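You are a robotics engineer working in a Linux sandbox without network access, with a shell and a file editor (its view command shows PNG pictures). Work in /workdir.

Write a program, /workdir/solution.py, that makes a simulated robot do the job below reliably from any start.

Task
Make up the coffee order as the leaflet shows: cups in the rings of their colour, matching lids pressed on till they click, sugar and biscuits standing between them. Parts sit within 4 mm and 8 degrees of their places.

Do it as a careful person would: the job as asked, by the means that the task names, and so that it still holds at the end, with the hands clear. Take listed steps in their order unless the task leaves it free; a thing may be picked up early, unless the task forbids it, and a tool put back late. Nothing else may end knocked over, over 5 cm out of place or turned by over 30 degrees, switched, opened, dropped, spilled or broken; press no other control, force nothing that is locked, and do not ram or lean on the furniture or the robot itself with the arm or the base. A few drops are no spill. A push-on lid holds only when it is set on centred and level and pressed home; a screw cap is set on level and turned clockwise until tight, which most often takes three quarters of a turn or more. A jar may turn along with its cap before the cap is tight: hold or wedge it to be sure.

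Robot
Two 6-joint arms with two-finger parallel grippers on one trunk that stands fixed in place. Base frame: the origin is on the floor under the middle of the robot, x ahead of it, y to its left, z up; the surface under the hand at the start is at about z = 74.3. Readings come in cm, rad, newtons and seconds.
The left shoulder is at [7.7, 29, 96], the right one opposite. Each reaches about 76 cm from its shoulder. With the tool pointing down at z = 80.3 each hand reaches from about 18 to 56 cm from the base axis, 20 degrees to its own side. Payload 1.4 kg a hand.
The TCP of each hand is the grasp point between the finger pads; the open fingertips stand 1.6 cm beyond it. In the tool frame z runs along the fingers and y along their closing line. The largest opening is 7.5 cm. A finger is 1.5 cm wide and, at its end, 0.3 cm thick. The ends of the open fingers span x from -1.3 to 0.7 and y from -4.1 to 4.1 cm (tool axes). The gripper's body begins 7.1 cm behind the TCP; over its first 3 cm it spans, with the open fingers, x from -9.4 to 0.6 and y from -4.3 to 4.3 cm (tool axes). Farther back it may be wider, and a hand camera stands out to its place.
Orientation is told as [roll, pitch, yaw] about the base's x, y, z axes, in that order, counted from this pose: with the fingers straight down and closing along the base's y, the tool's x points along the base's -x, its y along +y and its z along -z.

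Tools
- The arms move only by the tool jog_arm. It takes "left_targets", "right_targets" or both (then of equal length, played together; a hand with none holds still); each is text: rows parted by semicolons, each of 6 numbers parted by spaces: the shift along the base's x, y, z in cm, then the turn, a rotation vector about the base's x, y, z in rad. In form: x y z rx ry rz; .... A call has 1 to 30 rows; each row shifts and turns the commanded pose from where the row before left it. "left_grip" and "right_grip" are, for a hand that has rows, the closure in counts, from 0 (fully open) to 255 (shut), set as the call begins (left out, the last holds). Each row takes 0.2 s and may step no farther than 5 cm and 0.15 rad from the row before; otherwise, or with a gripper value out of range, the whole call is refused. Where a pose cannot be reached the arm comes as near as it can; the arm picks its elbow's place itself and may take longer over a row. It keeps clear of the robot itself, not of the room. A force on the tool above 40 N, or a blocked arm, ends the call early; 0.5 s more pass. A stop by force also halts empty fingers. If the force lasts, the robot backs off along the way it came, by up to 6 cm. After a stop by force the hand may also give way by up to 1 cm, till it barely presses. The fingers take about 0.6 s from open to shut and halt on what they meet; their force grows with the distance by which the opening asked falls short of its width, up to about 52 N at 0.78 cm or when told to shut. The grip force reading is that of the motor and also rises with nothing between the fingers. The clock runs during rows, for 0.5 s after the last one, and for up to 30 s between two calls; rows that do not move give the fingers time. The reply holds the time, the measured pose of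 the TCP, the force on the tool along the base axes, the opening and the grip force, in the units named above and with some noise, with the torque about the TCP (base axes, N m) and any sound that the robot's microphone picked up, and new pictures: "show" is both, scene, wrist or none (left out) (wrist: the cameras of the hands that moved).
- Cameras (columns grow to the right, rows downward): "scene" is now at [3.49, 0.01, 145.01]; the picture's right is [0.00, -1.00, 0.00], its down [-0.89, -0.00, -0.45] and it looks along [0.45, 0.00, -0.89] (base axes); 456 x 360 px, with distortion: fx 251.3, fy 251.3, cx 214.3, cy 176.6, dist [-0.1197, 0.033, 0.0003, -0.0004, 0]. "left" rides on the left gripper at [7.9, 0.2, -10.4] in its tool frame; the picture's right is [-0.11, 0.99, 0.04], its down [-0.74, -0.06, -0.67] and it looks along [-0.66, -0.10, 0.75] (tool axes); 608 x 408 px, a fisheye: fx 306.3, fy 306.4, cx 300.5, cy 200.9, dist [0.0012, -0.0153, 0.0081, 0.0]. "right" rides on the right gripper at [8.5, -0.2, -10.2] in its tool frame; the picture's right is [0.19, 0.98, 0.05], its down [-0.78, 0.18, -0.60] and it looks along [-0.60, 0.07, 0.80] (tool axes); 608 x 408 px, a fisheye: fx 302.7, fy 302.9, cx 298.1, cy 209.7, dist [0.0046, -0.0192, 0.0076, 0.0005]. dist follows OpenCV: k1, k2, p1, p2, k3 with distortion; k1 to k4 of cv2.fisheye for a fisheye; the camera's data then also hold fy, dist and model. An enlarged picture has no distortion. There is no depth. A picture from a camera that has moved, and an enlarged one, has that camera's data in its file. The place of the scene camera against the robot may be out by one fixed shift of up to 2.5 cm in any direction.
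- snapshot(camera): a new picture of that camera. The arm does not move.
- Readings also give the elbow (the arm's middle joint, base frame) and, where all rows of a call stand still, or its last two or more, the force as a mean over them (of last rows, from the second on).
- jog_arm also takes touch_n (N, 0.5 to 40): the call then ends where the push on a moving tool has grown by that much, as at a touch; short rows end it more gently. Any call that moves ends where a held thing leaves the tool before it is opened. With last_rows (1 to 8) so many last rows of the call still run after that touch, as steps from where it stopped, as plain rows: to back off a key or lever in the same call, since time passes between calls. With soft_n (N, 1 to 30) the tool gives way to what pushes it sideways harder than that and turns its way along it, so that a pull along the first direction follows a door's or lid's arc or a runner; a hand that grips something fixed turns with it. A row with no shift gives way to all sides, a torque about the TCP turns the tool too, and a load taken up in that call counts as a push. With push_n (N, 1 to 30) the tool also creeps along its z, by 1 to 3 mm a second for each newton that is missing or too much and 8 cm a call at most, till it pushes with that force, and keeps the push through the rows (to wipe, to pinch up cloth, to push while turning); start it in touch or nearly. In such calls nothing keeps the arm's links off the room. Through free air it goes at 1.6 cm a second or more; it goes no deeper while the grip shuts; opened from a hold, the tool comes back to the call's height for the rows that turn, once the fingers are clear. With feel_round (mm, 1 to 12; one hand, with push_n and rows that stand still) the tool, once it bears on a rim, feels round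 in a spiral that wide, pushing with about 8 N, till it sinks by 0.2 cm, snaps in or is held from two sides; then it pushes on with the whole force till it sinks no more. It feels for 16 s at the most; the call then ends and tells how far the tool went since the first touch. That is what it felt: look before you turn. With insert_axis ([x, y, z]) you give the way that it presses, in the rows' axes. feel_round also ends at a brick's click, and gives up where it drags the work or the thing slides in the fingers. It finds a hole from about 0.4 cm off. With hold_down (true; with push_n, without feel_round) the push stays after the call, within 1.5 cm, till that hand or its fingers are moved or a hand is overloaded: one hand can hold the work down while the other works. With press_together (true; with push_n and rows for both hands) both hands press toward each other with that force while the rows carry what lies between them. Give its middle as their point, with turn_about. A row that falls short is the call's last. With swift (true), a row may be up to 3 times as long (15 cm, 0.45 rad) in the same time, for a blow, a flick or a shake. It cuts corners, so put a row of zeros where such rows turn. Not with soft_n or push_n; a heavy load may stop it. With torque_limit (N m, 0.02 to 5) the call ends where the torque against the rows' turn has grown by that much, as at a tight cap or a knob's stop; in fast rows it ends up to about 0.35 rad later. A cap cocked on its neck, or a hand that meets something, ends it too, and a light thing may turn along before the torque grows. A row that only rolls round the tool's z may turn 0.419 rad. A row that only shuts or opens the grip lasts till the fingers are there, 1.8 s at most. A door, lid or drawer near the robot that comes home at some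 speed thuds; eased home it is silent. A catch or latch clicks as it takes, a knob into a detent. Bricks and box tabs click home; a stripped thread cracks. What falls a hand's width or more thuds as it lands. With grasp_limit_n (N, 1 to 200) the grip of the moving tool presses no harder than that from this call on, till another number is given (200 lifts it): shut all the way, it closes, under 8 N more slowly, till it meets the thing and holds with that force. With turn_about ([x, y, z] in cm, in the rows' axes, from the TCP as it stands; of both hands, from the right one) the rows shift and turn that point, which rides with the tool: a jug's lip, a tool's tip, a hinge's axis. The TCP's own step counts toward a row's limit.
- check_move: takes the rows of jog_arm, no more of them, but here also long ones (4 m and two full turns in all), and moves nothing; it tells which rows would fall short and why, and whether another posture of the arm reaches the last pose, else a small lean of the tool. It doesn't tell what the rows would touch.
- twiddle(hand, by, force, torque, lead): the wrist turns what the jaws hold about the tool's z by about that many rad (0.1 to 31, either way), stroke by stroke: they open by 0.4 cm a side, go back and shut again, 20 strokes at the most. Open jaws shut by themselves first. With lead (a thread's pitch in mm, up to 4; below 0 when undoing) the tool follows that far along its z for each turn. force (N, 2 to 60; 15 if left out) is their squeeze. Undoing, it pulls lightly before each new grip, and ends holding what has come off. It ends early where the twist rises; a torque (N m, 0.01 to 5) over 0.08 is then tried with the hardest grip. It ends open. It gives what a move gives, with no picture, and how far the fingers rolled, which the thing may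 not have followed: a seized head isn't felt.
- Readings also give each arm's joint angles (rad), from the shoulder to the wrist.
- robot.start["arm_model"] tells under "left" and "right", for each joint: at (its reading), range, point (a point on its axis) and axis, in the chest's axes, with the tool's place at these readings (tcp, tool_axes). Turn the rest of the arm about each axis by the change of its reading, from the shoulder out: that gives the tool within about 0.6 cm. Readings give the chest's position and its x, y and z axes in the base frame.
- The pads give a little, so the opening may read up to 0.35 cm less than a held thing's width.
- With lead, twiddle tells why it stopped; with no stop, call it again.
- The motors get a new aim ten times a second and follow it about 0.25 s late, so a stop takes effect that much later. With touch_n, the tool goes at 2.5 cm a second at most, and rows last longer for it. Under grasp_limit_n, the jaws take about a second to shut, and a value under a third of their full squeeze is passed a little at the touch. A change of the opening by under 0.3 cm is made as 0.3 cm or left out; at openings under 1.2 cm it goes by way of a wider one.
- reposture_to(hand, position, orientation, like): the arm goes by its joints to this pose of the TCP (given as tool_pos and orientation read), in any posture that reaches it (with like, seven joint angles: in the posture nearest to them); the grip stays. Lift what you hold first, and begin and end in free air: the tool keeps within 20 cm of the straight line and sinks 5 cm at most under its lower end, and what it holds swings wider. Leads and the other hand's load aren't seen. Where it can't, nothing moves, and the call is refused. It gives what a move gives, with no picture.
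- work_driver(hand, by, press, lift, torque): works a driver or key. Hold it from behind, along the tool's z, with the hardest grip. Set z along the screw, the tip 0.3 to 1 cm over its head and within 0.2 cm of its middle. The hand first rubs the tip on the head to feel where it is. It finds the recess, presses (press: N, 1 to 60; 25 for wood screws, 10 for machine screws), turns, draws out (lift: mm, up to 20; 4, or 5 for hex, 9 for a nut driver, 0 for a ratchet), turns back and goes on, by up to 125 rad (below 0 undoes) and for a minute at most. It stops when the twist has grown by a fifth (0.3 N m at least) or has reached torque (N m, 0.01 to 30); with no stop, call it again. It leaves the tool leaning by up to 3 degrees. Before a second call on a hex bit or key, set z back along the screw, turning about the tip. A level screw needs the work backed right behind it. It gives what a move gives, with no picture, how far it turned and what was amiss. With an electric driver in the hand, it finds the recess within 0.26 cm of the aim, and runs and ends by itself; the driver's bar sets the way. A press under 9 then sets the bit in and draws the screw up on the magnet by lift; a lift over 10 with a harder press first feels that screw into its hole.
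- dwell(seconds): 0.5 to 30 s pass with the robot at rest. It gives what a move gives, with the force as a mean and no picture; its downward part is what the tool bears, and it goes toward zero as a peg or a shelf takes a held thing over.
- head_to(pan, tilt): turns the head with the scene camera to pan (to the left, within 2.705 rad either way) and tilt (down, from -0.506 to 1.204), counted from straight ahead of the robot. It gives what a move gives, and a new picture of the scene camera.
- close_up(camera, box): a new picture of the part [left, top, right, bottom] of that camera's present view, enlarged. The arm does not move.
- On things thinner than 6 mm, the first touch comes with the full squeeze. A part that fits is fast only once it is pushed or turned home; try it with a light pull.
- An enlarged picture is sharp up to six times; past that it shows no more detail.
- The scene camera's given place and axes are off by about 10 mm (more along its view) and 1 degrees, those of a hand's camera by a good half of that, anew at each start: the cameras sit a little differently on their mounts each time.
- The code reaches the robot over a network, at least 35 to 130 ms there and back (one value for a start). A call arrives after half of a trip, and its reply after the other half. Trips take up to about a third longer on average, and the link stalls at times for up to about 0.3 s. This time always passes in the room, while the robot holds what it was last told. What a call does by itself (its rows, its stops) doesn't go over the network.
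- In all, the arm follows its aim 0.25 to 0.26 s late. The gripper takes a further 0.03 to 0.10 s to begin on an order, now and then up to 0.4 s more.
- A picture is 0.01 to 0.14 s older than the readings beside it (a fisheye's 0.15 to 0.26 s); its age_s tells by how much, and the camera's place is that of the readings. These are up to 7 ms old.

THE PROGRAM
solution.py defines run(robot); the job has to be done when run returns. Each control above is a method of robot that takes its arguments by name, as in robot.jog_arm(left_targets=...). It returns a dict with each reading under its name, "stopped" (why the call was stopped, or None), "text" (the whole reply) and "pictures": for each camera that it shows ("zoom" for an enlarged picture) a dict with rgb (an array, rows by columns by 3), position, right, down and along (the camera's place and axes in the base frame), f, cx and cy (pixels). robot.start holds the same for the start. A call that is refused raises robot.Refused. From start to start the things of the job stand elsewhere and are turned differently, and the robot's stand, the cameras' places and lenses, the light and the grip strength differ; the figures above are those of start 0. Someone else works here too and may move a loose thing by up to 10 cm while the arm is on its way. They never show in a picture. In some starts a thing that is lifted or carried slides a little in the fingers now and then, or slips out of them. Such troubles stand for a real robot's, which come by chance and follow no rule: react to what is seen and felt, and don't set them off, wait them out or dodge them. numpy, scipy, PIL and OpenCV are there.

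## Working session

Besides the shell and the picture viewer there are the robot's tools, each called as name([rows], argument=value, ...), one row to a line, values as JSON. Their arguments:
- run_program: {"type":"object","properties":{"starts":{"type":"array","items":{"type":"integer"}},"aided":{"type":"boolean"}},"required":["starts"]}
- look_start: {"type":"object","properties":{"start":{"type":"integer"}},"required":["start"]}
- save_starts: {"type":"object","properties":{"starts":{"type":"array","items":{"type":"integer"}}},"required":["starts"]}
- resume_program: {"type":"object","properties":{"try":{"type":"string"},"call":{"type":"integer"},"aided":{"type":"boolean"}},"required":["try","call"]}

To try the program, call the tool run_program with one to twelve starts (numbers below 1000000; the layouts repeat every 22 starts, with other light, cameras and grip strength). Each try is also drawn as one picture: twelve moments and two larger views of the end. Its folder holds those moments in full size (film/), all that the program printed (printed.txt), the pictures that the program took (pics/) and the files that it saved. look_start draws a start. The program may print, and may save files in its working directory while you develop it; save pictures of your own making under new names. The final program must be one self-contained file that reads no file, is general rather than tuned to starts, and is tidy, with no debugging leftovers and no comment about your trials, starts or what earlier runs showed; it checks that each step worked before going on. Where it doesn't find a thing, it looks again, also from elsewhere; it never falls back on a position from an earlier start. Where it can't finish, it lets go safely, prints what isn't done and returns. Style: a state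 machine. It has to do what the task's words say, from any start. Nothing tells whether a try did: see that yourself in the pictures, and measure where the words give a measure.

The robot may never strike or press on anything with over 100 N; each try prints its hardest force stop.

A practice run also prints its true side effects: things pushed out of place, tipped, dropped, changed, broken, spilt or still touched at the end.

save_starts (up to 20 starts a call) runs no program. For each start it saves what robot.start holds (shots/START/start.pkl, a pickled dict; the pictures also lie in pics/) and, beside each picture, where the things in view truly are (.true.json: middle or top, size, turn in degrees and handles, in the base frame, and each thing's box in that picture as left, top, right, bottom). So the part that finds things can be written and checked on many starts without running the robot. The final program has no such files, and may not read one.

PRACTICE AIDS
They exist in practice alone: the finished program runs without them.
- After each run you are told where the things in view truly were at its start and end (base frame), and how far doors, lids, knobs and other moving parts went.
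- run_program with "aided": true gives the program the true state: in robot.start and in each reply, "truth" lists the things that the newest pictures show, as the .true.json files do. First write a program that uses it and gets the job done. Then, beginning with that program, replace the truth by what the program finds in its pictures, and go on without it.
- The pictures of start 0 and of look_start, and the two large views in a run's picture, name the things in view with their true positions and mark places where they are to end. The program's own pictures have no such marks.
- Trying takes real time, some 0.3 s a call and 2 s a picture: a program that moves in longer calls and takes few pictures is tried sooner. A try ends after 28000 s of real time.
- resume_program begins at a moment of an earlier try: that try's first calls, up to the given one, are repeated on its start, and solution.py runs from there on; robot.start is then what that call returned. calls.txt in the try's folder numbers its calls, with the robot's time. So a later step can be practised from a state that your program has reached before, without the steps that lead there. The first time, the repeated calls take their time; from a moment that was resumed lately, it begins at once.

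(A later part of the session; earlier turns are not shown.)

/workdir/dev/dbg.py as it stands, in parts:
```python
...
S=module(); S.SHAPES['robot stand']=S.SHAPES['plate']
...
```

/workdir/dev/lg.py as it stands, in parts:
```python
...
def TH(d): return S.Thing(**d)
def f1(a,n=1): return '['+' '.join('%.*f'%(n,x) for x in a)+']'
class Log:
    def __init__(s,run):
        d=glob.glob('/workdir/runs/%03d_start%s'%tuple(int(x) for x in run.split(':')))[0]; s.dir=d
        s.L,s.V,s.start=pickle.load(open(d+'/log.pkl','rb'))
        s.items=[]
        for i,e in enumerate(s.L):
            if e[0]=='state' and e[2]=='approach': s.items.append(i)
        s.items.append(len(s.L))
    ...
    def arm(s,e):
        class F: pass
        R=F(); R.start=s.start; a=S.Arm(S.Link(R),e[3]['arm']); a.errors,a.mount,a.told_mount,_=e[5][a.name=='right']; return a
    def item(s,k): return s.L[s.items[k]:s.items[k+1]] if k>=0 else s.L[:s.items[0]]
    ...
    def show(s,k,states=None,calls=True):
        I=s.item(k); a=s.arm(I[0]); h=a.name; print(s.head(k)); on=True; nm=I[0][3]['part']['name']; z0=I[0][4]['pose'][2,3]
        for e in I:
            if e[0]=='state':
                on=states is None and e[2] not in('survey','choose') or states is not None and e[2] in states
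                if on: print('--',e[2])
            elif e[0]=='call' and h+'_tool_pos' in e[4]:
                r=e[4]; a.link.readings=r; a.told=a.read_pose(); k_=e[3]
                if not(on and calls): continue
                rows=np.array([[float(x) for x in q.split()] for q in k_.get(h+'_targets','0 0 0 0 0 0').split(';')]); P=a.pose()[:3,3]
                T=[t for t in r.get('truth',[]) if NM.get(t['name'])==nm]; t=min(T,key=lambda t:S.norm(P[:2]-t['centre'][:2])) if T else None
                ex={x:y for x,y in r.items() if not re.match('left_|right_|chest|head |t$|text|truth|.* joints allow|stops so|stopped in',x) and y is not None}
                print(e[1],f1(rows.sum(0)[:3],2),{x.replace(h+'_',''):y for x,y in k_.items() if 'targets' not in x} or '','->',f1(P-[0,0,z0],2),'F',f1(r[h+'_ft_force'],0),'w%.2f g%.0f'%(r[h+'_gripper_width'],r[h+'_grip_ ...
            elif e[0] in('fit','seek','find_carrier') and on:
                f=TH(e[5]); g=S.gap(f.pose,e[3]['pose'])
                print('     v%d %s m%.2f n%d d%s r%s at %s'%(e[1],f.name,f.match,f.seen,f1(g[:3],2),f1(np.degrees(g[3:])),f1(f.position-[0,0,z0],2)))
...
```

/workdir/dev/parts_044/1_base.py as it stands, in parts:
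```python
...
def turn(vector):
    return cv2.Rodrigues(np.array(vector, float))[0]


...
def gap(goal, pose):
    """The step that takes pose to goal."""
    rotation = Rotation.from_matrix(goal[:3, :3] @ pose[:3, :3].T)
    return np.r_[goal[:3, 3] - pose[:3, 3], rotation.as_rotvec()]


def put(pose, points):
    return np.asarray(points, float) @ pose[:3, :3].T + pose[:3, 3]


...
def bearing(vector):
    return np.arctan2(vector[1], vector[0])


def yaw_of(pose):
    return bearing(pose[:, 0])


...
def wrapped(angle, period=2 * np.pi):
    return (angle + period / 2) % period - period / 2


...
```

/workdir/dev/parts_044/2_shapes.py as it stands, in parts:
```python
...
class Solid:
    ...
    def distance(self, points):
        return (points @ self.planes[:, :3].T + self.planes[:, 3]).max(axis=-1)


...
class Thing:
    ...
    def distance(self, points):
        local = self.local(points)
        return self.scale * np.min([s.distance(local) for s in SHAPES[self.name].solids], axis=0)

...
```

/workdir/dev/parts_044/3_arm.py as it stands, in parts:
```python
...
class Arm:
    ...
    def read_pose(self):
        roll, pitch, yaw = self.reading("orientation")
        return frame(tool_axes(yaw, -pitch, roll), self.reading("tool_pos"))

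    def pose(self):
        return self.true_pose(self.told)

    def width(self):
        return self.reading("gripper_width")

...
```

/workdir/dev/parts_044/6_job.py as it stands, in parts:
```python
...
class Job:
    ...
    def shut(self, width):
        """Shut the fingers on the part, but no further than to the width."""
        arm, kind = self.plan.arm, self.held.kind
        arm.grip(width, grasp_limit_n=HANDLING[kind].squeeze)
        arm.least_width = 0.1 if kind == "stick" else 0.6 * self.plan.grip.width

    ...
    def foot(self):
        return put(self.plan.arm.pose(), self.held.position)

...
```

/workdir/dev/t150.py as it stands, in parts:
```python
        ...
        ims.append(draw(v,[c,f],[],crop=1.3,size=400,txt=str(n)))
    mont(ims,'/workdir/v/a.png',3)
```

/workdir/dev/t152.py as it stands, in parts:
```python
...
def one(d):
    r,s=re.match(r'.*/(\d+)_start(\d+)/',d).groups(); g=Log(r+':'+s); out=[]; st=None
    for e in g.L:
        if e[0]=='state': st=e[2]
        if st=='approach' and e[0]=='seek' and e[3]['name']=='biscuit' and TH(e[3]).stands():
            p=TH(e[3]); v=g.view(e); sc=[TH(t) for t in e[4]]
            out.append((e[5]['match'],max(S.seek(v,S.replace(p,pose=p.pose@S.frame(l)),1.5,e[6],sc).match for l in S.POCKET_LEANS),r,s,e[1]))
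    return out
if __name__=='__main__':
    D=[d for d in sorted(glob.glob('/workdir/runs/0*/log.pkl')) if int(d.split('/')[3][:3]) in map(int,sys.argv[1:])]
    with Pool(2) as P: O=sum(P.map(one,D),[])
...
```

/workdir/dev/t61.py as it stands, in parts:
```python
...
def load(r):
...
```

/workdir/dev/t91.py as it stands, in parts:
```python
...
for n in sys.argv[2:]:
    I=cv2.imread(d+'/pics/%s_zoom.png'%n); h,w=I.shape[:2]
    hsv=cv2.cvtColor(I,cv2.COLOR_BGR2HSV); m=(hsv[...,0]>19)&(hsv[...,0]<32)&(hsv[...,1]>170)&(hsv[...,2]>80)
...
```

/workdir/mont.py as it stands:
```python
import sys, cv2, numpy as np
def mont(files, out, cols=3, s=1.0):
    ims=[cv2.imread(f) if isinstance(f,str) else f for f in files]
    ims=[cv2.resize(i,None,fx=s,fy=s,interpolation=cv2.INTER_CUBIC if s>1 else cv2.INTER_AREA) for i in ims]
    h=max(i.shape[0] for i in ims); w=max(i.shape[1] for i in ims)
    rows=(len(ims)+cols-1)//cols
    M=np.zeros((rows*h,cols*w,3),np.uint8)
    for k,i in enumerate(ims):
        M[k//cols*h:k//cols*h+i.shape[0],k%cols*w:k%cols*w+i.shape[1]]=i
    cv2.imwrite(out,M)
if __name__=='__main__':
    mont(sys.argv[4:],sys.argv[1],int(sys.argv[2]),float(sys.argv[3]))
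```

run_program(starts=[552,553,554,555,556,557,558,559,560,561,562,563])

```text
start 552: the program ran to its end; ended at 1032 s after 776 calls; force stops 1, the hardest at 40 N; side effects: none; picture: runs/044_start552/film.png
truly, at the start (base frame, cm): cup carrier middle [41.7, 6.3, 74.6], turned 90.0 degrees; black piccolo cup middle [30.7, 27.8, 76.1], turned 67.0 degrees; black piccolo cup middle [45.8, 25.5, 76.1], turned -69.0 degrees; white piccolo cup middle [40.6, -13.7, 76.1], turned -80.0 degrees; white piccolo cup middle [49.0, -13.6, 76.1], turned -92.0 degrees; wrapped biscuit middle [58.5, 28.5, 77.1], turned 115.0 degrees; sugar stick middle [56.2, 33.6, 77.2]; wrapped biscuit middle [63.5, -13.1, 77.1], turned 89.0 degrees; sugar stick middle [63.3, -18.7, 77.2]; black piccolo lid middle [33.1, 39.9, 74.0], turned -65.0 degrees; black piccolo lid middle [51.1, 45.0, 74.0], turned -62.0 degrees; white piccolo lid middle [40.9, -24.9, 74.0], turned -52.0 degrees; white piccolo lid middle [55.6, -27.4, 74.0], turned 100.0 degrees
truly, at the end (base frame, cm): cup carrier middle [41.9, 6.3, 74.6], turned 90.0 degrees; black piccolo cup middle [46.2, -1.1, 76.5], turned 66.0 degrees; black piccolo cup middle [37.7, -1.0, 76.5], turned -110.0 degrees; white piccolo cup middle [37.6, 13.5, 76.5], turned -64.0 degrees; white piccolo cup middle [46.3, 13.6, 76.5], turned -70.0 degrees; wrapped biscuit middle [47.6, 6.3, 76.9], turned 90.0 degrees; sugar stick middle [40.0, 6.3, 77.0]; wrapped biscuit middle [36.3, 6.4, 76.9], turned 90.0 degrees; sugar stick middle [43.9, 6.4, 77.0]; black piccolo lid middle [37.7, -1.0, 79.6], turned -134.0 degrees; black piccolo lid middle [46.2, -1.1, 79.6], turned -74.0 degrees; white piccolo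 lid middle [46.3, 13.6, 79.6], turned -13.0 degrees; white piccolo lid middle [37.6, 13.5, 79.6], turned 150.0 degrees
The order is made up.

start 553: the program ran to its end; ended at 999 s after 722 calls; force stops 0; side effects: none; picture: runs/044_start553/film.png
truly, at the start (base frame, cm): cup carrier middle [42.6, 0.1, 75.3], turned -175.0 degrees; black piccolo cup middle [36.1, 23.3, 76.8], turned -85.0 degrees; black piccolo cup middle [59.6, 15.6, 76.8], turned -60.0 degrees; white piccolo cup middle [31.6, -16.5, 76.8], turned -106.0 degrees; white piccolo cup middle [43.8, -19.2, 76.8], turned -37.0 degrees; wrapped biscuit middle [64.9, 26.1, 77.9], turned 86.0 degrees; sugar stick middle [65.1, 31.8, 78.0]; wrapped biscuit middle [66.2, -17.5, 77.9], turned 66.0 degrees; sugar stick middle [63.8, -22.7, 78.0]; black piccolo lid middle [41.4, 37.2, 74.6], turned 138.0 degrees; black piccolo lid middle [50.1, 27.3, 74.6], turned -92.0 degrees; white piccolo lid middle [39.4, -34.4, 74.6], turned -22.0 degrees; white piccolo lid middle [56.0, -32.3, 74.6], turned 60.0 degrees; sugar caddy middle [65.0, 28.8, 75.1], turned -92.0 degrees
truly, at the end (base frame, cm): cup carrier middle [42.9, 0.2, 75.3], turned -176.0 degrees; black piccolo cup middle [50.1, 4.9, 77.2], turned -101.0 degrees; black piccolo cup middle [50.6, -3.8, 77.2], turned -76.0 degrees; white piccolo cup middle [35.2, 4.2, 77.2], turned -92.0 degrees; white piccolo cup middle [35.8, -4.8, 77.2], turned -14.0 degrees; wrapped biscuit middle [42.6, 6.1, 77.7], turned 5.0 degrees; sugar stick middle [43.2, -1.9, 77.8]; wrapped biscuit middle [43.4, -5.7, 77.7], turned -176.0 degrees; sugar stick middle [42.8, 2.1, 77.8]; black piccolo lid middle [50.6, -3.8, 80.5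], turned 99.0 degrees; black piccolo lid middle [50.1, 4.9, 80.5], turned -115.0 degrees; white piccolo lid middle [35.2, 4.2, 80.5], turned 43.0 degrees; white piccolo lid middle [35.8, -4.8, 80.5], turned 99.0 degrees
The order is made up.

start 554: the program ran to its end; ended at 1864 s after 1129 calls; force stops 0; side effects: none; picture: runs/044_start554/film.png
truly, at the start (base frame, cm): cup carrier middle [33.3, 2.5, 75.9], turned -115.0 degrees; black piccolo cup middle [31.3, 21.9, 77.5], turned -101.0 degrees; black piccolo cup middle [39.0, 22.6, 77.5], turned -105.0 degrees; white piccolo cup middle [24.7, -18.9, 77.5], turned 180.0 degrees; white piccolo cup middle [49.6, -16.5, 77.5], turned -111.0 degrees; wrapped biscuit middle [52.6, 22.5, 78.6], turned 108.0 degrees; sugar stick middle [50.6, 28.1, 78.7]; wrapped biscuit middle [52.8, -26.4, 78.6], turned 111.0 degrees; sugar stick middle [54.8, -31.9, 78.7]; black piccolo lid middle [31.3, 34.6, 75.2], turned -51.0 degrees; black piccolo lid middle [42.8, 34.0, 75.2], turned -155.0 degrees; white piccolo lid middle [23.8, -35.2, 75.2], turned 24.0 degrees; white piccolo lid middle [38.3, -27.7, 75.2], turned -6.0 degrees; sugar caddy middle [51.7, 25.1, 75.7], turned -70.0 degrees; sugar caddy middle [53.8, -29.0, 75.7], turned -69.0 degrees; leaflet middle [66.1, -1.1, 86.8], turned -88.0 degrees
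truly, at the end (base frame, cm): cup carrier middle [33.6, 2.3, 75.9], turned -116.0 degrees; black piccolo cup middle [32.9, 11.3, 77.9], turned -99.0 degrees; black piccolo cup middle [41.2, 7.3, 77.9], turned -119.0 degrees; white piccolo cup middle [26.2, -2.8, 77.9], turned -150.0 degrees; white piccolo cup middle [34.3, -6.6, 77.9], turned -86.0 degrees; wrapped biscuit middle [40.2, -1.2, 78.8], turned 69.0 degrees; sugar stick middle [35.3, 2.0, 77.8]; wrapped biscuit middle [37.4, 4.0, 78.2], turned -122.0 degrees; sugar stick middle [30.0, -18.4, 78.0]; black piccolo lid middle [32.9, 11.3, 81.3], turned -117.0 degrees; black piccolo lid middle [41.2, 7.3, 81.3], turned 173.0 degrees; white piccolo lid middle [26.2, -2.8, 81.3], turned 11.0 degrees; white piccolo lid middle [34.3, -6.6, 81.3], turned 24.0 degrees
Not done: sugar stick, sugar stick, biscuit, biscuit

start 555: the program ran to its end; ended at 1033 s after 715 calls; force stops 1, the hardest at 40 N; side effects: none; picture: runs/044_start555/film.png
truly, at the start (base frame, cm): cup carrier middle [46.0, 8.2, 75.1], turned 92.0 degrees; black piccolo cup middle [28.5, 25.2, 76.6], turned -66.0 degrees; black piccolo cup middle [36.9, 26.6, 76.6], turned -77.0 degrees; white piccolo cup middle [40.6, -18.8, 76.6], turned -69.0 degrees; white piccolo cup middle [50.0, -12.4, 76.6], turned -80.0 degrees; wrapped biscuit middle [61.6, 31.4, 77.7], turned 80.0 degrees; sugar stick middle [62.6, 37.1, 77.8]; wrapped biscuit middle [59.8, -23.6, 77.7], turned 107.0 degrees; sugar stick middle [61.4, -29.1, 77.8]; black piccolo lid middle [31.6, 39.0, 74.4], turned -94.0 degrees; black piccolo lid middle [48.5, 27.6, 74.4], turned -22.0 degrees; white piccolo lid middle [35.7, -28.1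, 74.4], turned 22.0 degrees; white piccolo lid middle [51.4, -27.0, 74.4], turned 50.0 degrees; sugar caddy middle [60.5, -26.2, 74.9], turned -73.0 degrees
truly, at the end (base frame, cm): cup carrier middle [46.3, 8.5, 75.1], turned 92.0 degrees; black piccolo cup middle [50.8, 1.2, 77.0], turned -38.0 degrees; black piccolo cup middle [42.3, 1.1, 77.0], turned -111.0 degrees; white piccolo cup middle [41.9, 15.9, 77.0], turned -48.0 degrees; white piccolo cup middle [50.4, 16.1, 77.0], turned -50.0 degrees; wrapped biscuit middle [52.2, 8.7, 77.5], turned 92.0 degrees; sugar stick middle [48.3, 8.6, 77.6]; wrapped biscuit middle [40.5, 8.4, 77.5], turned 91.0 degrees; sugar stick middle [44.4, 8.5, 77.6]; black piccolo lid middle [50.8, 1.2, 80.2], turned -162.0 degrees; black piccolo lid middle [42.3, 1.1, 80.2], turned -61.0 degrees; white piccolo lid middle [41.9, 15.9, 80.2], turned 69.0 degrees; white piccolo lid middle [50.4, 16.1, 80.2], turned 92.0 degrees
The order is made up.

start 556: the program ran to its end; ended at 984 s after 690 calls; force stops 0; side effects: none; picture: runs/044_start556/film.png
truly, at the start (base frame, cm): cup carrier middle [49.8, -3.7, 74.7], turned -97.0 degrees; black piccolo cup middle [42.2, 21.2, 76.2], turned -87.0 degrees; black piccolo cup middle [52.1, 15.0, 76.2], turned -85.0 degrees; white piccolo cup middle [29.6, -19.4, 76.2], turned -100.0 degrees; white piccolo cup middle [46.8, -23.7, 76.2], turned 148.0 degrees; wrapped biscuit middle [62.6, 19.8, 77.3], turned 110.0 degrees; sugar stick middle [61.1, 25.3, 77.4]; wrapped biscuit middle [55.3, -30.6, 77.3], turned 98.0 degrees; sugar stick middle [56.1, -36.2, 77.4]; black piccolo lid middle [34.2, 27.5, 74.1], turned -53.0 degrees; black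 piccolo lid middle [53.1, 26.7, 74.1], turned -155.0 degrees; white piccolo lid middle [32.8, -30.2, 74.1], turned -38.0 degrees; white piccolo lid middle [45.0, -37.1, 74.1], turned 50.0 degrees; sugar caddy middle [55.7, -33.3, 74.5], turned -82.0 degrees; leaflet middle [75.2, -9.1, 87.3], turned -89.0 degrees
truly, at the end (base frame, cm): cup carrier middle [50.1, -3.7, 74.7], turned -97.0 degrees; black piccolo cup middle [55.4, 2.9, 76.6], turned -96.0 degrees; black piccolo cup middle [46.7, 4.1, 76.6], turned -102.0 degrees; white piccolo cup middle [45.0, -10.5, 76.6], turned -119.0 degrees; white piccolo cup middle [53.6, -11.7, 76.6], turned 161.0 degrees; wrapped biscuit middle [44.3, -3.0, 77.1], turned 83.0 degrees; sugar stick middle [52.1, -4.1, 77.2]; wrapped biscuit middle [55.8, -4.4, 77.1], turned 82.0 degrees; sugar stick middle [48.2, -3.4, 77.2]; black piccolo lid middle [55.4, 2.9, 79.8], turned -68.0 degrees; black piccolo lid middle [46.7, 4.1, 79.8], turned 159.0 degrees; white piccolo lid middle [45.0, -10.5, 79.8], turned -34.0 degrees; white piccolo lid middle [53.6, -11.7, 79.8], turned 85.0 degrees
The order is made up.

start 557: the program ran to its end; ended at 1104 s after 901 calls; force stops 0; side effects: none; picture: runs/044_start557/film.png
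truly, at the start (base frame, cm): cup carrier middle [33.3, 4.8, 75.2], turned -177.0 degrees; black piccolo cup middle [21.8, 23.5, 76.8], turned -96.0 degrees; black piccolo cup middle [36.4, 20.4, 76.8], turned -83.0 degrees; white piccolo cup middle [29.4, -17.5, 76.8], turned -80.0 degrees; white piccolo cup middle [37.9, -16.8, 76.8], turned -120.0 degrees; wrapped biscuit middle [52.6, 25.4, 77.9], turned 76.0 degrees; sugar stick middle [54.1, 31.2, 78.0]; wrapped biscuit middle [47.4, -26.0, 77.9], turned 75.0 degrees; sugar stick middle [45.9, -31.8, 78.0]; black piccolo lid middle [31.6, 36.1, 74.5], turned -142.0 degrees; black piccolo lid middle [44.2, 33.3, 74.5], turned -65.0 degrees; white piccolo lid middle [25.9, -31.3, 74.5], turned -13.0 degrees; white piccolo lid middle [34.9, -34.8, 74.5], turned 41.0 degrees; sugar caddy middle [53.3, 28.1, 75.0], turned -104.0 degrees; sugar caddy middle [46.7, -28.7, 75.0], turned -105.0 degrees; leaflet middle [66.2, 0.4, 87.9], turned -100.0 degrees
truly, at the end (base frame, cm): cup carrier middle [33.6, 4.7, 75.1], turned -178.0 degrees; black piccolo cup middle [41.7, 0.3, 77.1], turned -103.0 degrees; black piccolo cup middle [41.3, 9.6, 77.2], turned -95.0 degrees; white piccolo cup middle [26.1, 0.0, 77.1], turned -49.0 degrees; white piccolo cup middle [25.8, 9.2, 77.1], turned -61.0 degrees; wrapped biscuit middle [33.9, -1.5, 77.7], turned 1.0 degrees; sugar stick middle [33.5, 6.7, 77.7]; wrapped biscuit middle [33.4, 10.9, 77.7], turned -177.0 degrees; sugar stick middle [33.6, 2.6, 77.8]; black piccolo lid middle [41.7, 0.3, 80.6], turned 135.0 degrees; black piccolo lid middle [41.3, 9.6, 80.6], turned -98.0 degrees; white piccolo lid middle [25.8, 9.2, 80.6], turned 106.0 degrees; white piccolo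 lid middle [26.1, 0.0, 80.6], turned 97.0 degrees; sugar caddy middle [46.7, -28.7, 75.0], turned -105.0 degrees
The order is made up.

start 558: the program ran to its end; ended at 1013 s after 713 calls; force stops 0; side effects: none; picture: runs/044_start558/film.png
truly, at the start (base frame, cm): cup carrier middle [39.1, 3.1, 74.7], turned -96.0 degrees; black piccolo cup middle [30.8, 25.0, 76.4], turned 127.0 degrees; black piccolo cup middle [44.4, 24.6, 76.4], turned -85.0 degrees; white piccolo cup middle [32.4, -16.3, 76.4], turned -65.0 degrees; white piccolo cup middle [41.7, -16.9, 76.4], turned -10.0 degrees; wrapped biscuit middle [56.0, 30.4, 77.6], turned -94.0 degrees; sugar stick middle [55.8, 36.9, 77.7]; wrapped biscuit middle [53.6, -19.0, 77.6], turned 88.0 degrees; sugar stick middle [54.1, -25.4, 77.7]; black piccolo lid middle [31.1, 38.7, 73.9], turned -22.0 degrees; black piccolo lid middle [45.4, 35.1, 73.9], turned -58.0 degrees; white piccolo lid middle [27.4, -29.8, 73.9], turned 31.0 degrees; white piccolo lid middle [44.1, -33.7, 73.9], turned 52.0 degrees; sugar caddy middle [53.8, -22.0, 74.4], turned -86.0 degrees; leaflet middle [68.4, 2.9, 86.9], turned -90.0 degrees; sugar caddy middle [55.9, 33.4, 74.4], turned -88.0 degrees
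truly, at the end (base frame, cm): cup carrier middle [39.4, 3.1, 74.6], turned -96.0 degrees; black piccolo cup middle [35.3, 11.8, 76.8], turned 117.0 degrees; black piccolo cup middle [45.3, 10.8, 76.8], turned -99.0 degrees; white piccolo cup middle [43.5, -5.8, 76.8], turned -55.0 degrees; white piccolo cup middle [33.6, -4.8, 76.8], turned 1.0 degrees; wrapped biscuit middle [46.1, 2.3, 77.3], turned -96.0 degrees; sugar stick middle [41.7, 2.8, 77.5]; wrapped biscuit middle [32.7, 3.8, 77.3], turned 82.0 degrees; sugar stick middle [37.1, 3.3, 77.5]; black piccolo lid middle [35.3, 11.8, 80.5], turned -92.0 degrees; black piccolo lid middle [45.3, 10.8, 80.5], turned -90.0 degrees; white piccolo lid middle [33.6, -4.8, 80.5], turned 19.0 degrees; white piccolo lid middle [43.5, -5.8, 80.5], turned 94.0 degrees
The order is made up.

start 559: the program ran to its end; ended at 968 s after 710 calls; force stops 0; side effects: none; picture: runs/044_start559/film.png
truly, at the start (base frame, cm): cup carrier middle [37.1, 0.4, 74.9], turned 176.0 degrees; black piccolo cup middle [31.0, 26.3, 76.5], turned -24.0 degrees; black piccolo cup middle [43.2, 24.8, 76.5], turned -90.0 degrees; white piccolo cup middle [27.3, -18.0, 76.5], turned -87.0 degrees; white piccolo cup middle [44.4, -17.3, 76.5], turned -14.0 degrees; wrapped biscuit middle [53.6, 20.3, 77.6], turned -87.0 degrees; sugar stick middle [54.2, 26.2, 77.7]; wrapped biscuit middle [52.9, -20.9, 77.6], turned 117.0 degrees; sugar stick middle [55.6, -26.2, 77.7]; black piccolo lid middle [31.4, 34.6, 74.2], turned -48.0 degrees; black piccolo lid middle [52.0, 38.5, 74.2], turned -4.0 degrees; white piccolo lid middle [26.6, -26.9, 74.2], turned -9.0 degrees; white piccolo lid middle [36.1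, -28.1, 74.2], turned 113.0 degrees; sugar caddy middle [54.2, -23.4, 74.7], turned -63.0 degrees; sugar caddy middle [53.9, 23.1, 74.7], turned -96.0 degrees; leaflet middle [70.2, 5.8, 85.9], turned -93.0 degrees
truly, at the end (base frame, cm): cup carrier middle [37.3, 0.4, 74.9], turned 175.0 degrees; black piccolo cup middle [45.3, 4.5, 76.9], turned -28.0 degrees; black piccolo cup middle [44.6, -4.7, 76.9], turned -129.0 degrees; white piccolo cup middle [29.1, -3.5, 76.9], turned -77.0 degrees; white piccolo cup middle [29.9, 5.7, 76.9], turned 24.0 degrees; wrapped biscuit middle [36.8, -5.6, 77.4], turned 176.0 degrees; sugar stick middle [37.4, 2.5, 77.5]; wrapped biscuit middle [37.7, 6.7, 77.4], turned 176.0 degrees; sugar stick middle [37.1, -1.6, 77.5]; black piccolo lid middle [45.3, 4.5, 80.2], turned -115.0 degrees; black piccolo lid middle [44.6, -4.7, 80.2], turned -62.0 degrees; white piccolo lid middle [29.1, -3.5, 80.2], turned -20.0 degrees; white piccolo lid middle [29.9, 5.7, 80.2], turned 162.0 degrees
The order is made up.

start 560: the program ran to its end; ended at 973 s after 695 calls; force stops 0; side effects: none; picture: runs/044_start560/film.png
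truly, at the start (base frame, cm): cup carrier middle [31.6, -0.2, 75.8], turned 84.0 degrees; black piccolo cup middle [29.9, 20.0, 77.4], turned -87.0 degrees; black piccolo cup middle [42.5, 20.1, 77.4], turned -86.0 degrees; white piccolo cup middle [26.1, -19.9, 77.4], turned -119.0 degrees; white piccolo cup middle [35.7, -24.5, 77.4], turned -97.0 degrees; wrapped biscuit middle [50.3, 24.1, 78.4], turned 72.0 degrees; sugar stick middle [52.1, 29.5, 78.5]; wrapped biscuit middle [51.2, -28.5, 78.4], turned 73.0 degrees; sugar stick middle [49.2, -33.9, 78.5]; black piccolo lid middle [30.0, 31.2, 75.2], turned 25.0 degrees; black piccolo lid middle [42.9, 35.5, 75.2], turned -24.0 degrees; white piccolo lid middle [24.3, -31.6, 75.2], turned -26.0 degrees; white piccolo lid middle [35.5, -35.9, 75.2], turned 29.0 degrees; sugar caddy middle [51.1, 26.6, 75.6], turned -108.0 degrees; sugar caddy middle [50.3, -31.0, 75.6], turned -108.0 degrees; leaflet middle [66.1, 0.2, 88.1], turned -102.0 degrees
truly, at the end (base frame, cm): cup carrier middle [31.8, -0.1, 75.8], turned 84.0 degrees; black piccolo cup middle [26.6, -7.1, 77.7], turned -79.0 degrees; black piccolo cup middle [35.4, -8.2, 77.7], turned -117.0 degrees; white piccolo cup middle [28.3, 7.9, 77.7], turned -100.0 degrees; white piccolo cup middle [37.1, 6.9, 77.7], turned -61.0 degrees; wrapped biscuit middle [37.6, -0.8, 78.2], turned 84.0 degrees; sugar stick middle [29.8, 0.0, 78.3]; wrapped biscuit middle [26.0, 0.6, 78.2], turned 84.0 degrees; sugar stick middle [33.8, -0.4, 78.3]; black piccolo lid middle [35.4, -8.2, 81.0], turned 25.0 degrees; black piccolo lid middle [26.6, -7.1, 81.0], turned -98.0 degrees; white piccolo lid middle [37.1, 6.9, 81.0], turned 116.0 degrees; white piccolo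 lid middle [28.3, 7.9, 81.0], turned 100.0 degrees; sugar caddy middle [50.0, -30.8, 75.6], turned -110.0 degrees
The order is made up.

start 561: the program ran to its end; ended at 1213 s after 901 calls; force stops 0; side effects: none; picture: runs/044_start561/film.png
truly, at the start (base frame, cm): cup carrier middle [38.0, 0.5, 76.4], turned 161.0 degrees; black piccolo cup middle [31.2, 22.8, 78.0], turned -65.0 degrees; black piccolo cup middle [47.1, 20.7, 78.0], turned -79.0 degrees; white piccolo cup middle [33.6, -18.9, 78.0], turned -85.0 degrees; white piccolo cup middle [43.5, -21.1, 78.0], turned -89.0 degrees; wrapped biscuit middle [57.3, 24.0, 79.1], turned 76.0 degrees; sugar stick middle [58.7, 29.8, 79.2]; wrapped biscuit middle [57.6, -24.1, 79.1], turned 88.0 degrees; sugar stick middle [57.4, -30.1, 79.2]; black piccolo lid middle [37.4, 33.9, 75.7], turned -115.0 degrees; black piccolo lid middle [47.7, 33.9, 75.7], turned -47.0 degrees; white piccolo lid middle [37.3, -33.3, 75.7], turned 22.0 degrees; white piccolo lid middle [49.0, -31.2, 75.7], turned 59.0 degrees; sugar caddy middle [57.5, -26.9, 76.2], turned -92.0 degrees; sugar caddy middle [58.0, 26.7, 76.2], turned -104.0 degrees
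truly, at the end (base frame, cm): cup carrier middle [38.3, 0.5, 76.4], turned 160.0 degrees; black piccolo cup middle [44.1, -6.6, 78.4], turned -60.0 degrees; black piccolo cup middle [47.4, 2.3, 78.4], turned -101.0 degrees; white piccolo cup middle [32.6, 7.4, 78.4], turned -72.0 degrees; white piccolo cup middle [29.4, -1.1, 78.4], turned -45.0 degrees; wrapped biscuit middle [36.2, -5.3, 78.9], turned -19.0 degrees; sugar stick middle [39.0, 2.5, 79.0]; wrapped biscuit middle [40.4, 6.4, 78.9], turned 162.0 degrees; sugar stick middle [37.6, -1.5, 79.0]; black piccolo lid middle [44.1, -6.6, 81.8], turned -170.0 degrees; black piccolo lid middle [47.4, 2.3, 81.8], turned -84.0 degrees; white piccolo lid middle [29.4, -1.1, 81.8], turned 82.0 degrees; white piccolo lid middle [32.6, 7.4, 81.8], turned 77.0 degrees
The order is made up.

start 562: the program ran to its end; ended at 1136 s after 873 calls; force stops 0; side effects: none; picture: runs/044_start562/film.png
truly, at the start (base frame, cm): cup carrier middle [40.5, 2.5, 76.0], turned 57.0 degrees; black piccolo cup middle [30.6, 23.6, 77.5], turned -98.0 degrees; black piccolo cup middle [45.7, 20.4, 77.5], turned -109.0 degrees; white piccolo cup middle [36.3, -20.7, 77.5], turned -114.0 degrees; white piccolo cup middle [46.9, -24.1, 77.5], turned -80.0 degrees; wrapped biscuit middle [61.5, 25.6, 78.6], turned 83.0 degrees; sugar stick middle [62.2, 31.5, 78.8]; wrapped biscuit middle [58.0, -25.8, 78.6], turned 83.0 degrees; sugar stick middle [57.2, -31.7, 78.8]; black piccolo lid middle [35.7, 35.4, 75.3], turned -106.0 degrees; black piccolo lid middle [51.7, 31.6, 75.3], turned -46.0 degrees; white piccolo lid middle [29.1, -33.9, 75.3], turned 36.0 degrees; white piccolo lid middle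 [47.9, -36.8, 75.3], turned 47.0 degrees; sugar caddy middle [57.6, -28.5, 75.8], turned -97.0 degrees; sugar caddy middle [61.9, 28.4, 75.8], turned -97.0 degrees
truly, at the end (base frame, cm): cup carrier middle [41.0, 2.8, 76.0], turned 58.0 degrees; black piccolo cup middle [40.7, -6.2, 77.9], turned -106.0 degrees; black piccolo cup middle [33.0, -1.3, 77.9], turned -144.0 degrees; white piccolo cup middle [41.4, 11.8, 77.9], turned -79.0 degrees; white piccolo cup middle [49.1, 6.8, 77.9], turned -67.0 degrees; wrapped biscuit middle [35.9, 6.1, 78.4], turned 56.0 degrees; sugar stick middle [42.7, 1.6, 78.6]; wrapped biscuit middle [46.1, -0.4, 78.4], turned 58.0 degrees; sugar stick middle [39.2, 3.9, 78.6]; black piccolo lid middle [40.7, -6.2, 81.3], turned -170.0 degrees; black piccolo lid middle [33.0, -1.3, 81.3], turned -95.0 degrees; white piccolo lid middle [49.1, 6.8, 81.3], turned 144.0 degrees; white piccolo lid middle [41.4, 11.8, 81.3], turned 107.0 degrees
The order is made up.

start 563: the program ran to its end; ended at 986 s after 709 calls; force stops 0; side effects: none; picture: runs/044_start563/film.png
truly, at the start (base frame, cm): cup carrier middle [41.5, 5.4, 75.4], turned -173.0 degrees; black piccolo cup middle [29.6, 24.2, 77.1], turned -79.0 degrees; black piccolo cup middle [46.2, 22.5, 77.1], turned -79.0 degrees; white piccolo cup middle [41.2, -8.8, 77.1], turned -73.0 degrees; white piccolo cup middle [52.6, -8.7, 77.1], turned -93.0 degrees; wrapped biscuit middle [56.6, 28.1, 78.2], turned 88.0 degrees; sugar stick middle [56.8, 34.3, 78.4]; wrapped biscuit middle [59.6, -16.8, 78.2], turned 102.0 degrees; sugar stick middle [60.8, -22.8, 78.3]; black piccolo lid middle [30.5, 34.0, 74.7], turned -46.0 degrees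; black piccolo lid middle [41.0, 34.5, 74.7], turned -40.0 degrees; white piccolo lid middle [41.4, -32.1, 74.7], turned 10.0 degrees; white piccolo lid middle [51.5, -33.2, 74.7], turned 144.0 degrees; sugar caddy middle [56.7, 31.0, 75.2], turned -92.0 degrees
truly, at the end (base frame, cm): cup carrier middle [41.7, 5.5, 75.4], turned -174.0 degrees; black piccolo cup middle [49.1, 11.0, 77.5], turned -61.0 degrees; black piccolo cup middle [50.2, 1.6, 77.5], turned -98.0 degrees; white piccolo cup middle [33.1, 9.1, 77.5], turned -46.0 degrees; white piccolo cup middle [34.2, -0.2, 77.5], turned -80.0 degrees; wrapped biscuit middle [42.5, -0.8, 78.0], turned 5.0 degrees; sugar stick middle [41.5, 7.6, 78.2]; wrapped biscuit middle [41.0, 11.8, 78.0], turned -173.0 degrees; sugar stick middle [41.9, 3.3, 78.2]; black piccolo lid middle [49.1, 11.0, 81.0], turned -125.0 degrees; black piccolo lid middle [50.2, 1.6, 81.0], turned -73.0 degrees; white piccolo lid middle [33.1, 9.1, 81.0], turned 71.0 degrees; white piccolo lid middle [34.2, -0.2, 81.0], turned -163.0 degrees
The order is made up.
```

View /workdir/runs/044_start554/film.png

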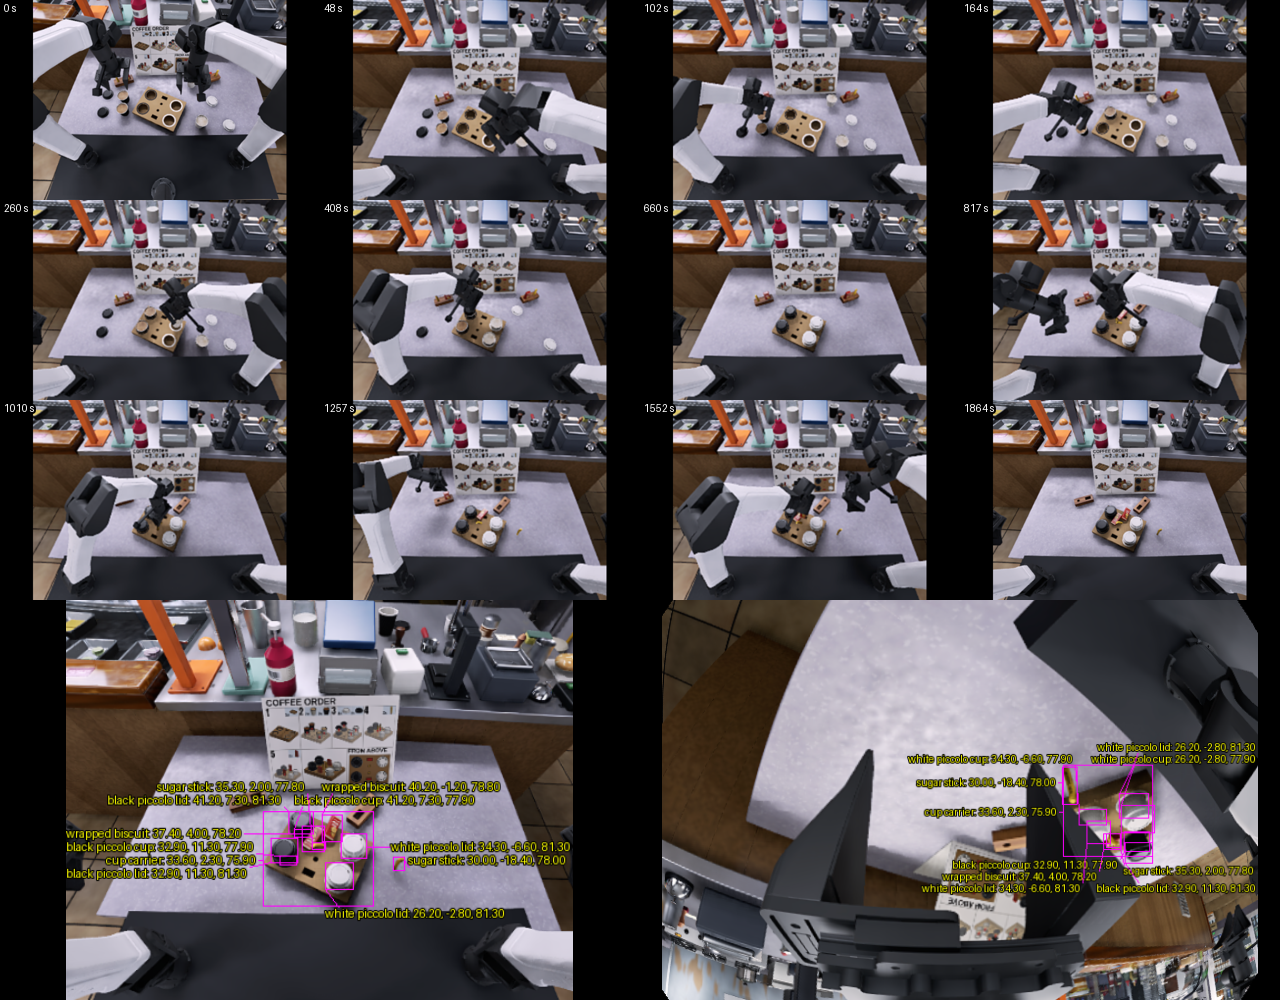

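```bash
cd /workdir/runs/044_start554; cat > /workdir/dev/pl.py <<'E'
# pl.py DIR FROM TO: runs of pictures by camera place
import json,glob,sys,numpy as np
d,a,b=sys.argv[1],int(sys.argv[2]),int(sys.argv[3]); seen=[]
for f in sorted(glob.glob('/workdir/runs/%s/pics/*.json'%d),key=lambda f:int(f.split('/')[-1].split('_')[0])):
    n=int(f.split('/')[-1].split('_')[0]); p=np.array(json.load(open(f))['position'])
    if a<=n<=b and not any(np.linalg.norm(p-q)<3 for q in seen[-2:]): print(('\nH%d'%n) if p[2]>130 else '%d(%d,%d,%d)'%(n,*p),end=' ')
    seen.append(p)
E
python3 /workdir/dev/pl.py 044_start554 480 1300
```

```text
H483 488(40,29,94) 500(40,29,97) 505(15,-23,105) 506(29,10,97) 508(15,-23,105) 518(15,-23,105) 521(15,-23,105) 546(29,10,97) 548(15,-23,105) 559(15,-23,105) 562(15,-23,105) 604(29,9,93) 606(15,-23,105) 
H612 617(43,-32,94) 629(43,-32,97) 634(24,33,104) 635(26,-6,99) 637(24,33,104) 639(28,-7,95) 647(24,33,104) 650(24,33,104) 675(28,-7,96) 677(24,33,104) 687(24,33,104) 690(24,33,104) 734(28,-7,91) 736(24,33,104) 
H740 745(36,17,106) 748(20,3,106) 
H752 758(18,14,88) 760(22,14,86) 
H764 769(32,19,102) 773(15,6,102) 
H776 781(30,11,97) 794(29,10,100) 797(24,28,97) 
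H810 815(30,37,100) 818(25,16,100) 
H820 826(22,24,85) 838(25,24,94) 844(26,-18,103) 
H861 867(12,-15,101) 870(24,-35,101) 
H872 874(30,37,100) 877(25,16,100) 
H879 882(13,-14,102) 885(26,-34,102) 
H887 892(19,31,108) 894(23,38,104) 896(24,27,108) 898(23,15,104) 900(22,20,108) 903(17,-31,109) 905(22,-40,105) 907(23,-28,108) 909(22,-16,105) 911(21,-21,109) 915(51,33,86) 
H920 924(19,31,108) 926(23,38,105) 928(24,27,108) 930(23,15,105) 932(22,20,108) 935(17,-31,108) 937(22,-39,105) 939(23,-28,108) 941(22,-16,105) 943(21,-21,108) 
H945 948(30,25,106) 951(15,10,106) 
H954 957(27,17,100) 960(7,8,100) 
H963 967(27,15,100) 970(7,7,100) 
H973 975(35,18,102) 978(19,3,102) 
H981 986(42,19,94) 1000(42,20,96) 1003(42,-32,104) 1004(30,5,97) 1006(42,-32,104) 1016(42,-32,104) 1027(42,-32,104) 1030(32,-31,104) 1031(31,6,95) 1033(32,-31,104) 1035(30,6,93) 1043(32,-31,104) 1054(32,-31,104) 1065(32,-31,104) 1077(32,-31,104) 1088(32,-31,104) 1099(32,-31,104) 1117(32,-31,104) 
H1121 1126(39,15,102) 1129(24,1,102) 
H1131 1136(19,30,108) 1138(23,38,104) 1140(24,27,108) 1142(23,15,104) 1144(22,20,108) 1147(17,-31,108) 1149(22,-40,105) 1151(23,-27,108) 1153(22,-16,105) 1155(21,-21,108) 
H1157 1162(19,30,108) 1164(23,38,105) 1166(24,27,108) 1168(23,15,105) 1170(22,20,108) 1173(17,-31,108) 1175(22,-39,105) 1177(23,-28,108) 1179(22,-15,105) 1181(21,-21,108) 
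H1183 1190(37,17,103) 1193(21,2,103) 
```

```bash
cat > /workdir/dev/pm.py <<'E'
# pm.py DIR COLS N...: montage of a try's pictures
import cv2,sys,glob,numpy as np
sys.path[:0]=['/workdir']
from mont import mont
ims=[]; W=1200//int(sys.argv[2])
for n in sys.argv[3:]:
    f=glob.glob('/workdir/runs/%s/pics/%03d_*.png'%(sys.argv[1],int(n)))
    if not f: print('no',n); continue
    I=cv2.imread(f[0]); k=W/max(I.shape[:2]); I=cv2.resize(I,None,fx=k,fy=k,interpolation=cv2.INTER_AREA); cv2.putText(I,n,(3,14),0,.5,(0,255,255),1); ims.append(I)
mont(ims,'/workdir/v/a.png',int(sys.argv[2]))
E
cd /workdir/runs/044_start554; ls pics | grep png | sed 's/_zoom.png/z/;s/_left.png/L/;s/_right.png/R/' | sort -n | awk '$1+0>=628 && $1+0<=750' | tr '\n' ' '; python3 /workdir/dev/pm.py 044_start554 4 605 606 612 629 636 637 676 677 735 736 740 745
```

```text
629z 634z 635R 636z 637z 639R 641R 643R 645R 646z 647z 648R 649z 650z 652z 653z 655z 656z 658z 659z 661z 662z 664z 665z 667z 668z 670z 671z 674z 675R 676z 677z 679R 681R 683R 685R 686z 687z 688R 689z 690z 692z 693z 695z 696z 698z 699z 701z 702z 705z 706z 708z 709z 711z 712z 714z 715z 717z 718z 720z 721z 723z 724z 726z 727z 734R 735z 736z 740z 741z 742z 743z 745z 748z 
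```

View /workdir/v/a.png

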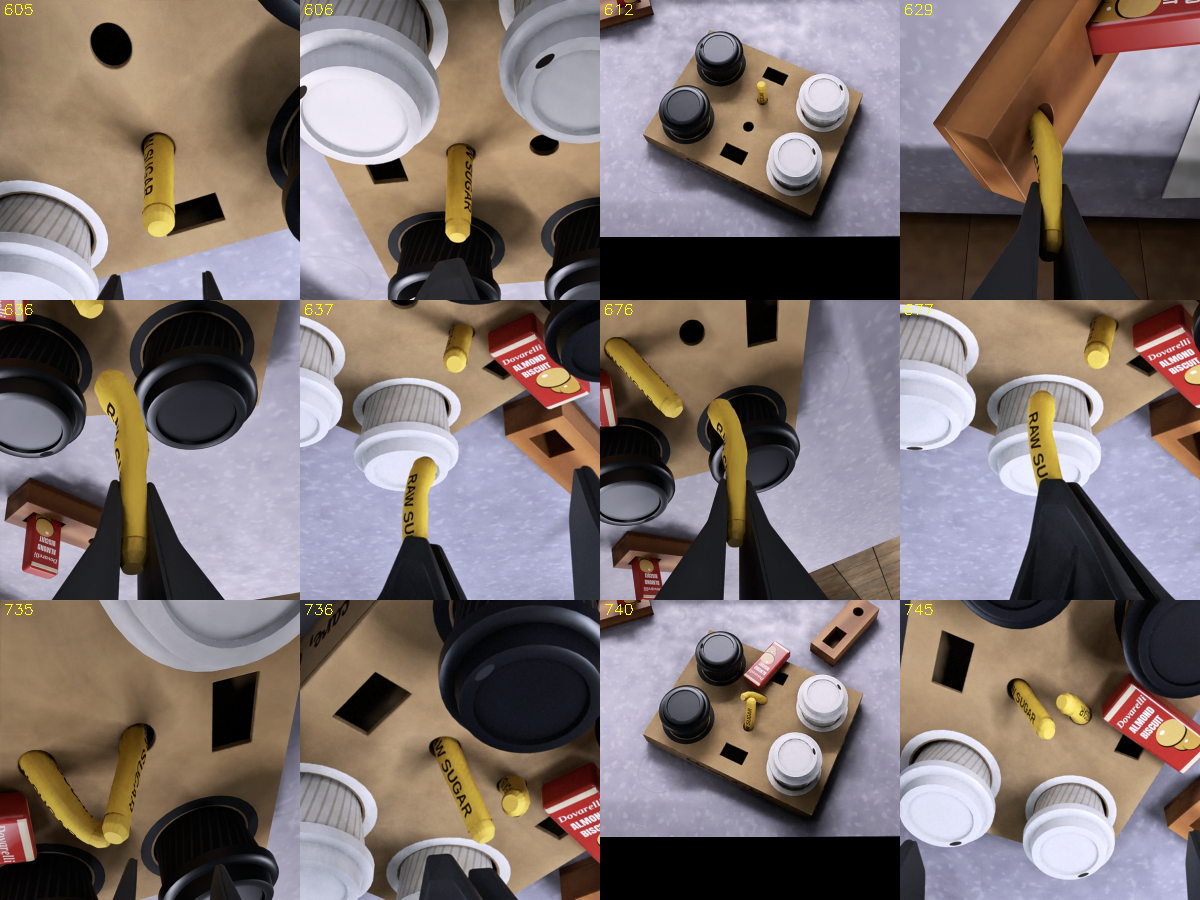

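```bash
cd /workdir/dev; export OMP_NUM_THREADS=1; cat > t153.py <<'E'
# stick pull-outs: sideways drift of the foot, and how far the caddy moved
from lg import *
from multiprocessing import Pool
def one(d):
    r,s=re.match(r'.*/(\d+)_start(\d+)/',d).groups(); g=Log(r+':'+s); out=[]
    for k in range(len(g.items)-1):
        I=g.item(k); p=TH(I[0][3]['part'])
        if p.kind!='stick': continue
        cad=[TH(t) for t in I[0][6] if t['name']=='caddy' and TH(t).distance(p.position)<0]
        ch=[e for e in I if e[0]=='state' and e[2]=='choose']
        if not cad or not ch: continue
        after=min([TH(t) for t in ch[0][6] if t['name']=='caddy'],key=lambda t:S.norm(t.position-cad[0].position))
        a=g.arm(I[0]); st=None; P=[]; last=None; 
        for e in I:
            if e[0]=='state': st=e[2]
            if e[0]=='seek' and st=='approach': last=TH(e[5])
            if e[0]=='call' and st=='grasp' and a.name+'_tool_pos' in e[4]:
                a.link.readings=e[4]; a.told=a.read_pose(); P.append((a.pose(),'grasp_limit_n' in e[3],a.width()))
        j=[i for i,x in enumerate(P) if x[1]]
        if not j or len(P)<j[-1]+3: continue
        j=j[0]; foot=S.put(S.inv(P[j][0]),last.position); f=[S.put(x[0],foot) for x in P[j-1:j+3]]
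        hd=S.turn(-(S.bearing(P[j][0][:3,1])-np.pi/2)*S.UP)
        out.append((r+':'+s,k,a.name[0],S.norm(after.position-cad[0].position),abs(S.wrapped(S.yaw_of(after.pose)-S.yaw_of(cad[0].pose),np.pi))/S.DEG,foot[1],hd@(f[2]-f[1]),hd@(f[3]-f[1]),np.degrees(P[j][0][2,1]),p.scale,P[j][2],hd@S.gap(P[j+1][0],P[j][0])[3:]/S.DEG))
    return out
if __name__=='__main__':
    D=[d for d in sorted(glob.glob('/workdir/runs/0*/log.pkl')) if int(d.split('/')[3][:3]) in map(int,sys.argv[1:])]
    with Pool(2) as P: O=sum(P.map(one,D),[])
    O.sort(key=lambda o:-o[3]); print(len(O),'caddy shift q',np.quantile([o[3] for o in O],[.25,.5,.75,.9]))
    for o in O[:14]+O[-4:]: print(o[0],o[1],o[2],'moved %.2f %.1fdeg offy %.2f'%o[3:6],f1(o[6],2),f1(o[7],2),'roll %.1f sc %.2f w %.2f'%o[8:11],f1(o[11]))
    A=np.array([o[6] for o in O]); print(A.mean(0),A.std(0), 'offy sd',np.std([o[5] for o in O]))
E
python3 t153.py 25 32 33 34 35; python3 pm.py 044_start554 4 617 620 622 629; ls ../runs/044_start554/pics/6[12]*.png | xargs -n1 basename | tr '\n' ' '
```

```text
94 caddy shift q [0.01 0.02 0.02 0.04]
033:321 9 r moved 1.30 2.9deg offy 0.21 [-0.50 0.03 2.02] [-0.12 0.01 9.80] roll -0.1 sc 1.03 w 1.12 [0.1 0.9 -0.0]
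035:453 11 r moved 1.05 3.8deg offy 0.04 [-0.54 0.04 1.71] [-0.05 0.04 9.85] roll -0.2 sc 1.03 w 1.13 [-0.1 1.3 0.0]
033:318 8 r moved 0.14 1.4deg offy 0.12 [-0.10 0.04 2.15] [0.02 0.02 8.62] roll -0.1 sc 0.95 w 1.12 [-0.0 0.3 0.0]
035:450 10 r moved 0.11 1.1deg offy 0.25 [-0.06 0.01 1.74] [-0.22 -0.03 8.34] roll -0.3 sc 0.95 w 1.13 [0.1 0.3 0.1]
033:317 10 r moved 0.07 0.0deg offy -0.01 [0.18 0.01 2.39] [0.08 0.01 8.91] roll -0.4 sc 0.99 w 1.08 [-0.0 -0.1 0.0]
032:312 9 r moved 0.07 0.4deg offy -0.10 [-0.03 0.01 2.16] [0.03 0.00 9.07] roll -0.1 sc 1.00 w 1.10 [-0.0 0.5 -0.0]
034:329 9 l moved 0.05 0.8deg offy -0.16 [0.03 0.02 2.17] [0.20 0.12 10.32] roll 0.1 sc 1.06 w 1.14 [0.2 0.2 -0.1]
034:444 9 r moved 0.05 0.6deg offy 0.13 [-0.09 0.05 2.43] [0.03 0.07 9.25] roll -0.2 sc 1.00 w 0.69 [-0.0 0.4 0.2]
034:328 8 l moved 0.04 0.0deg offy -0.20 [0.01 -0.01 0.01] [-0.15 0.00 2.06] roll 0.2 sc 0.96 w 0.61 [-0.0 -0.1 -0.0]
033:315 9 l moved 0.04 0.1deg offy -0.07 [-0.13 0.01 2.23] [0.03 -0.05 9.28] roll -0.2 sc 1.00 w 1.10 [-0.1 0.6 -0.2]
034:442 10 r moved 0.04 0.2deg offy 0.17 [0.01 -0.01 2.22] [0.08 -0.09 8.55] roll -0.2 sc 0.92 w 0.57 [0.1 0.4 0.1]
033:320 8 r moved 0.03 0.2deg offy 0.18 [0.02 -0.02 2.31] [0.23 -0.01 9.17] roll -0.5 sc 0.98 w 1.08 [0.0 -0.0 0.0]
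034:327 12 l moved 0.03 0.0deg offy -0.12 [-0.00 0.08 2.30] [0.17 0.02 8.87] roll -0.2 sc 0.93 w 1.12 [0.0 0.4 0.1]
034:327 11 r moved 0.03 0.2deg offy 0.18 [0.02 0.08 2.47] [0.19 -0.08 9.11] roll 0.1 sc 0.93 w 1.12 [-0.0 0.3 -0.0]
033:317 9 l moved 0.00 0.0deg offy 0.05 [0.02 0.09 2.50] [-0.09 0.05 8.81] roll -0.4 sc 0.99 w 1.08 [-0.0 0.3 0.1]
034:326 10 r moved 0.00 0.2deg offy 0.04 [-0.12 -0.00 2.17] [-0.01 0.02 8.78] roll -0.2 sc 0.97 w 0.67 [-0.0 0.4 -0.0]
035:443 9 l moved 0.00 0.4deg offy -0.05 [-0.03 0.05 2.12] [0.10 0.01 8.97] roll 0.3 sc 0.95 w 0.67 [-0.0 0.5 -0.0]
034:442 9 l moved 0.00 0.2deg offy 0.06 [-0.19 0.02 2.11] [-0.17 -0.01 8.44] roll 0.2 sc 0.92 w 0.66 [0.0 0.7 0.1]
[-0.09  0.01  2.2 ] [0.11 0.04 0.27] offy sd 0.13210515430490463
no 620
no 622
612_zoom.png 613_zoom.png 614_zoom.png 617_zoom.png 619_zoom.png 621_zoom.png 629_zoom.png 
```

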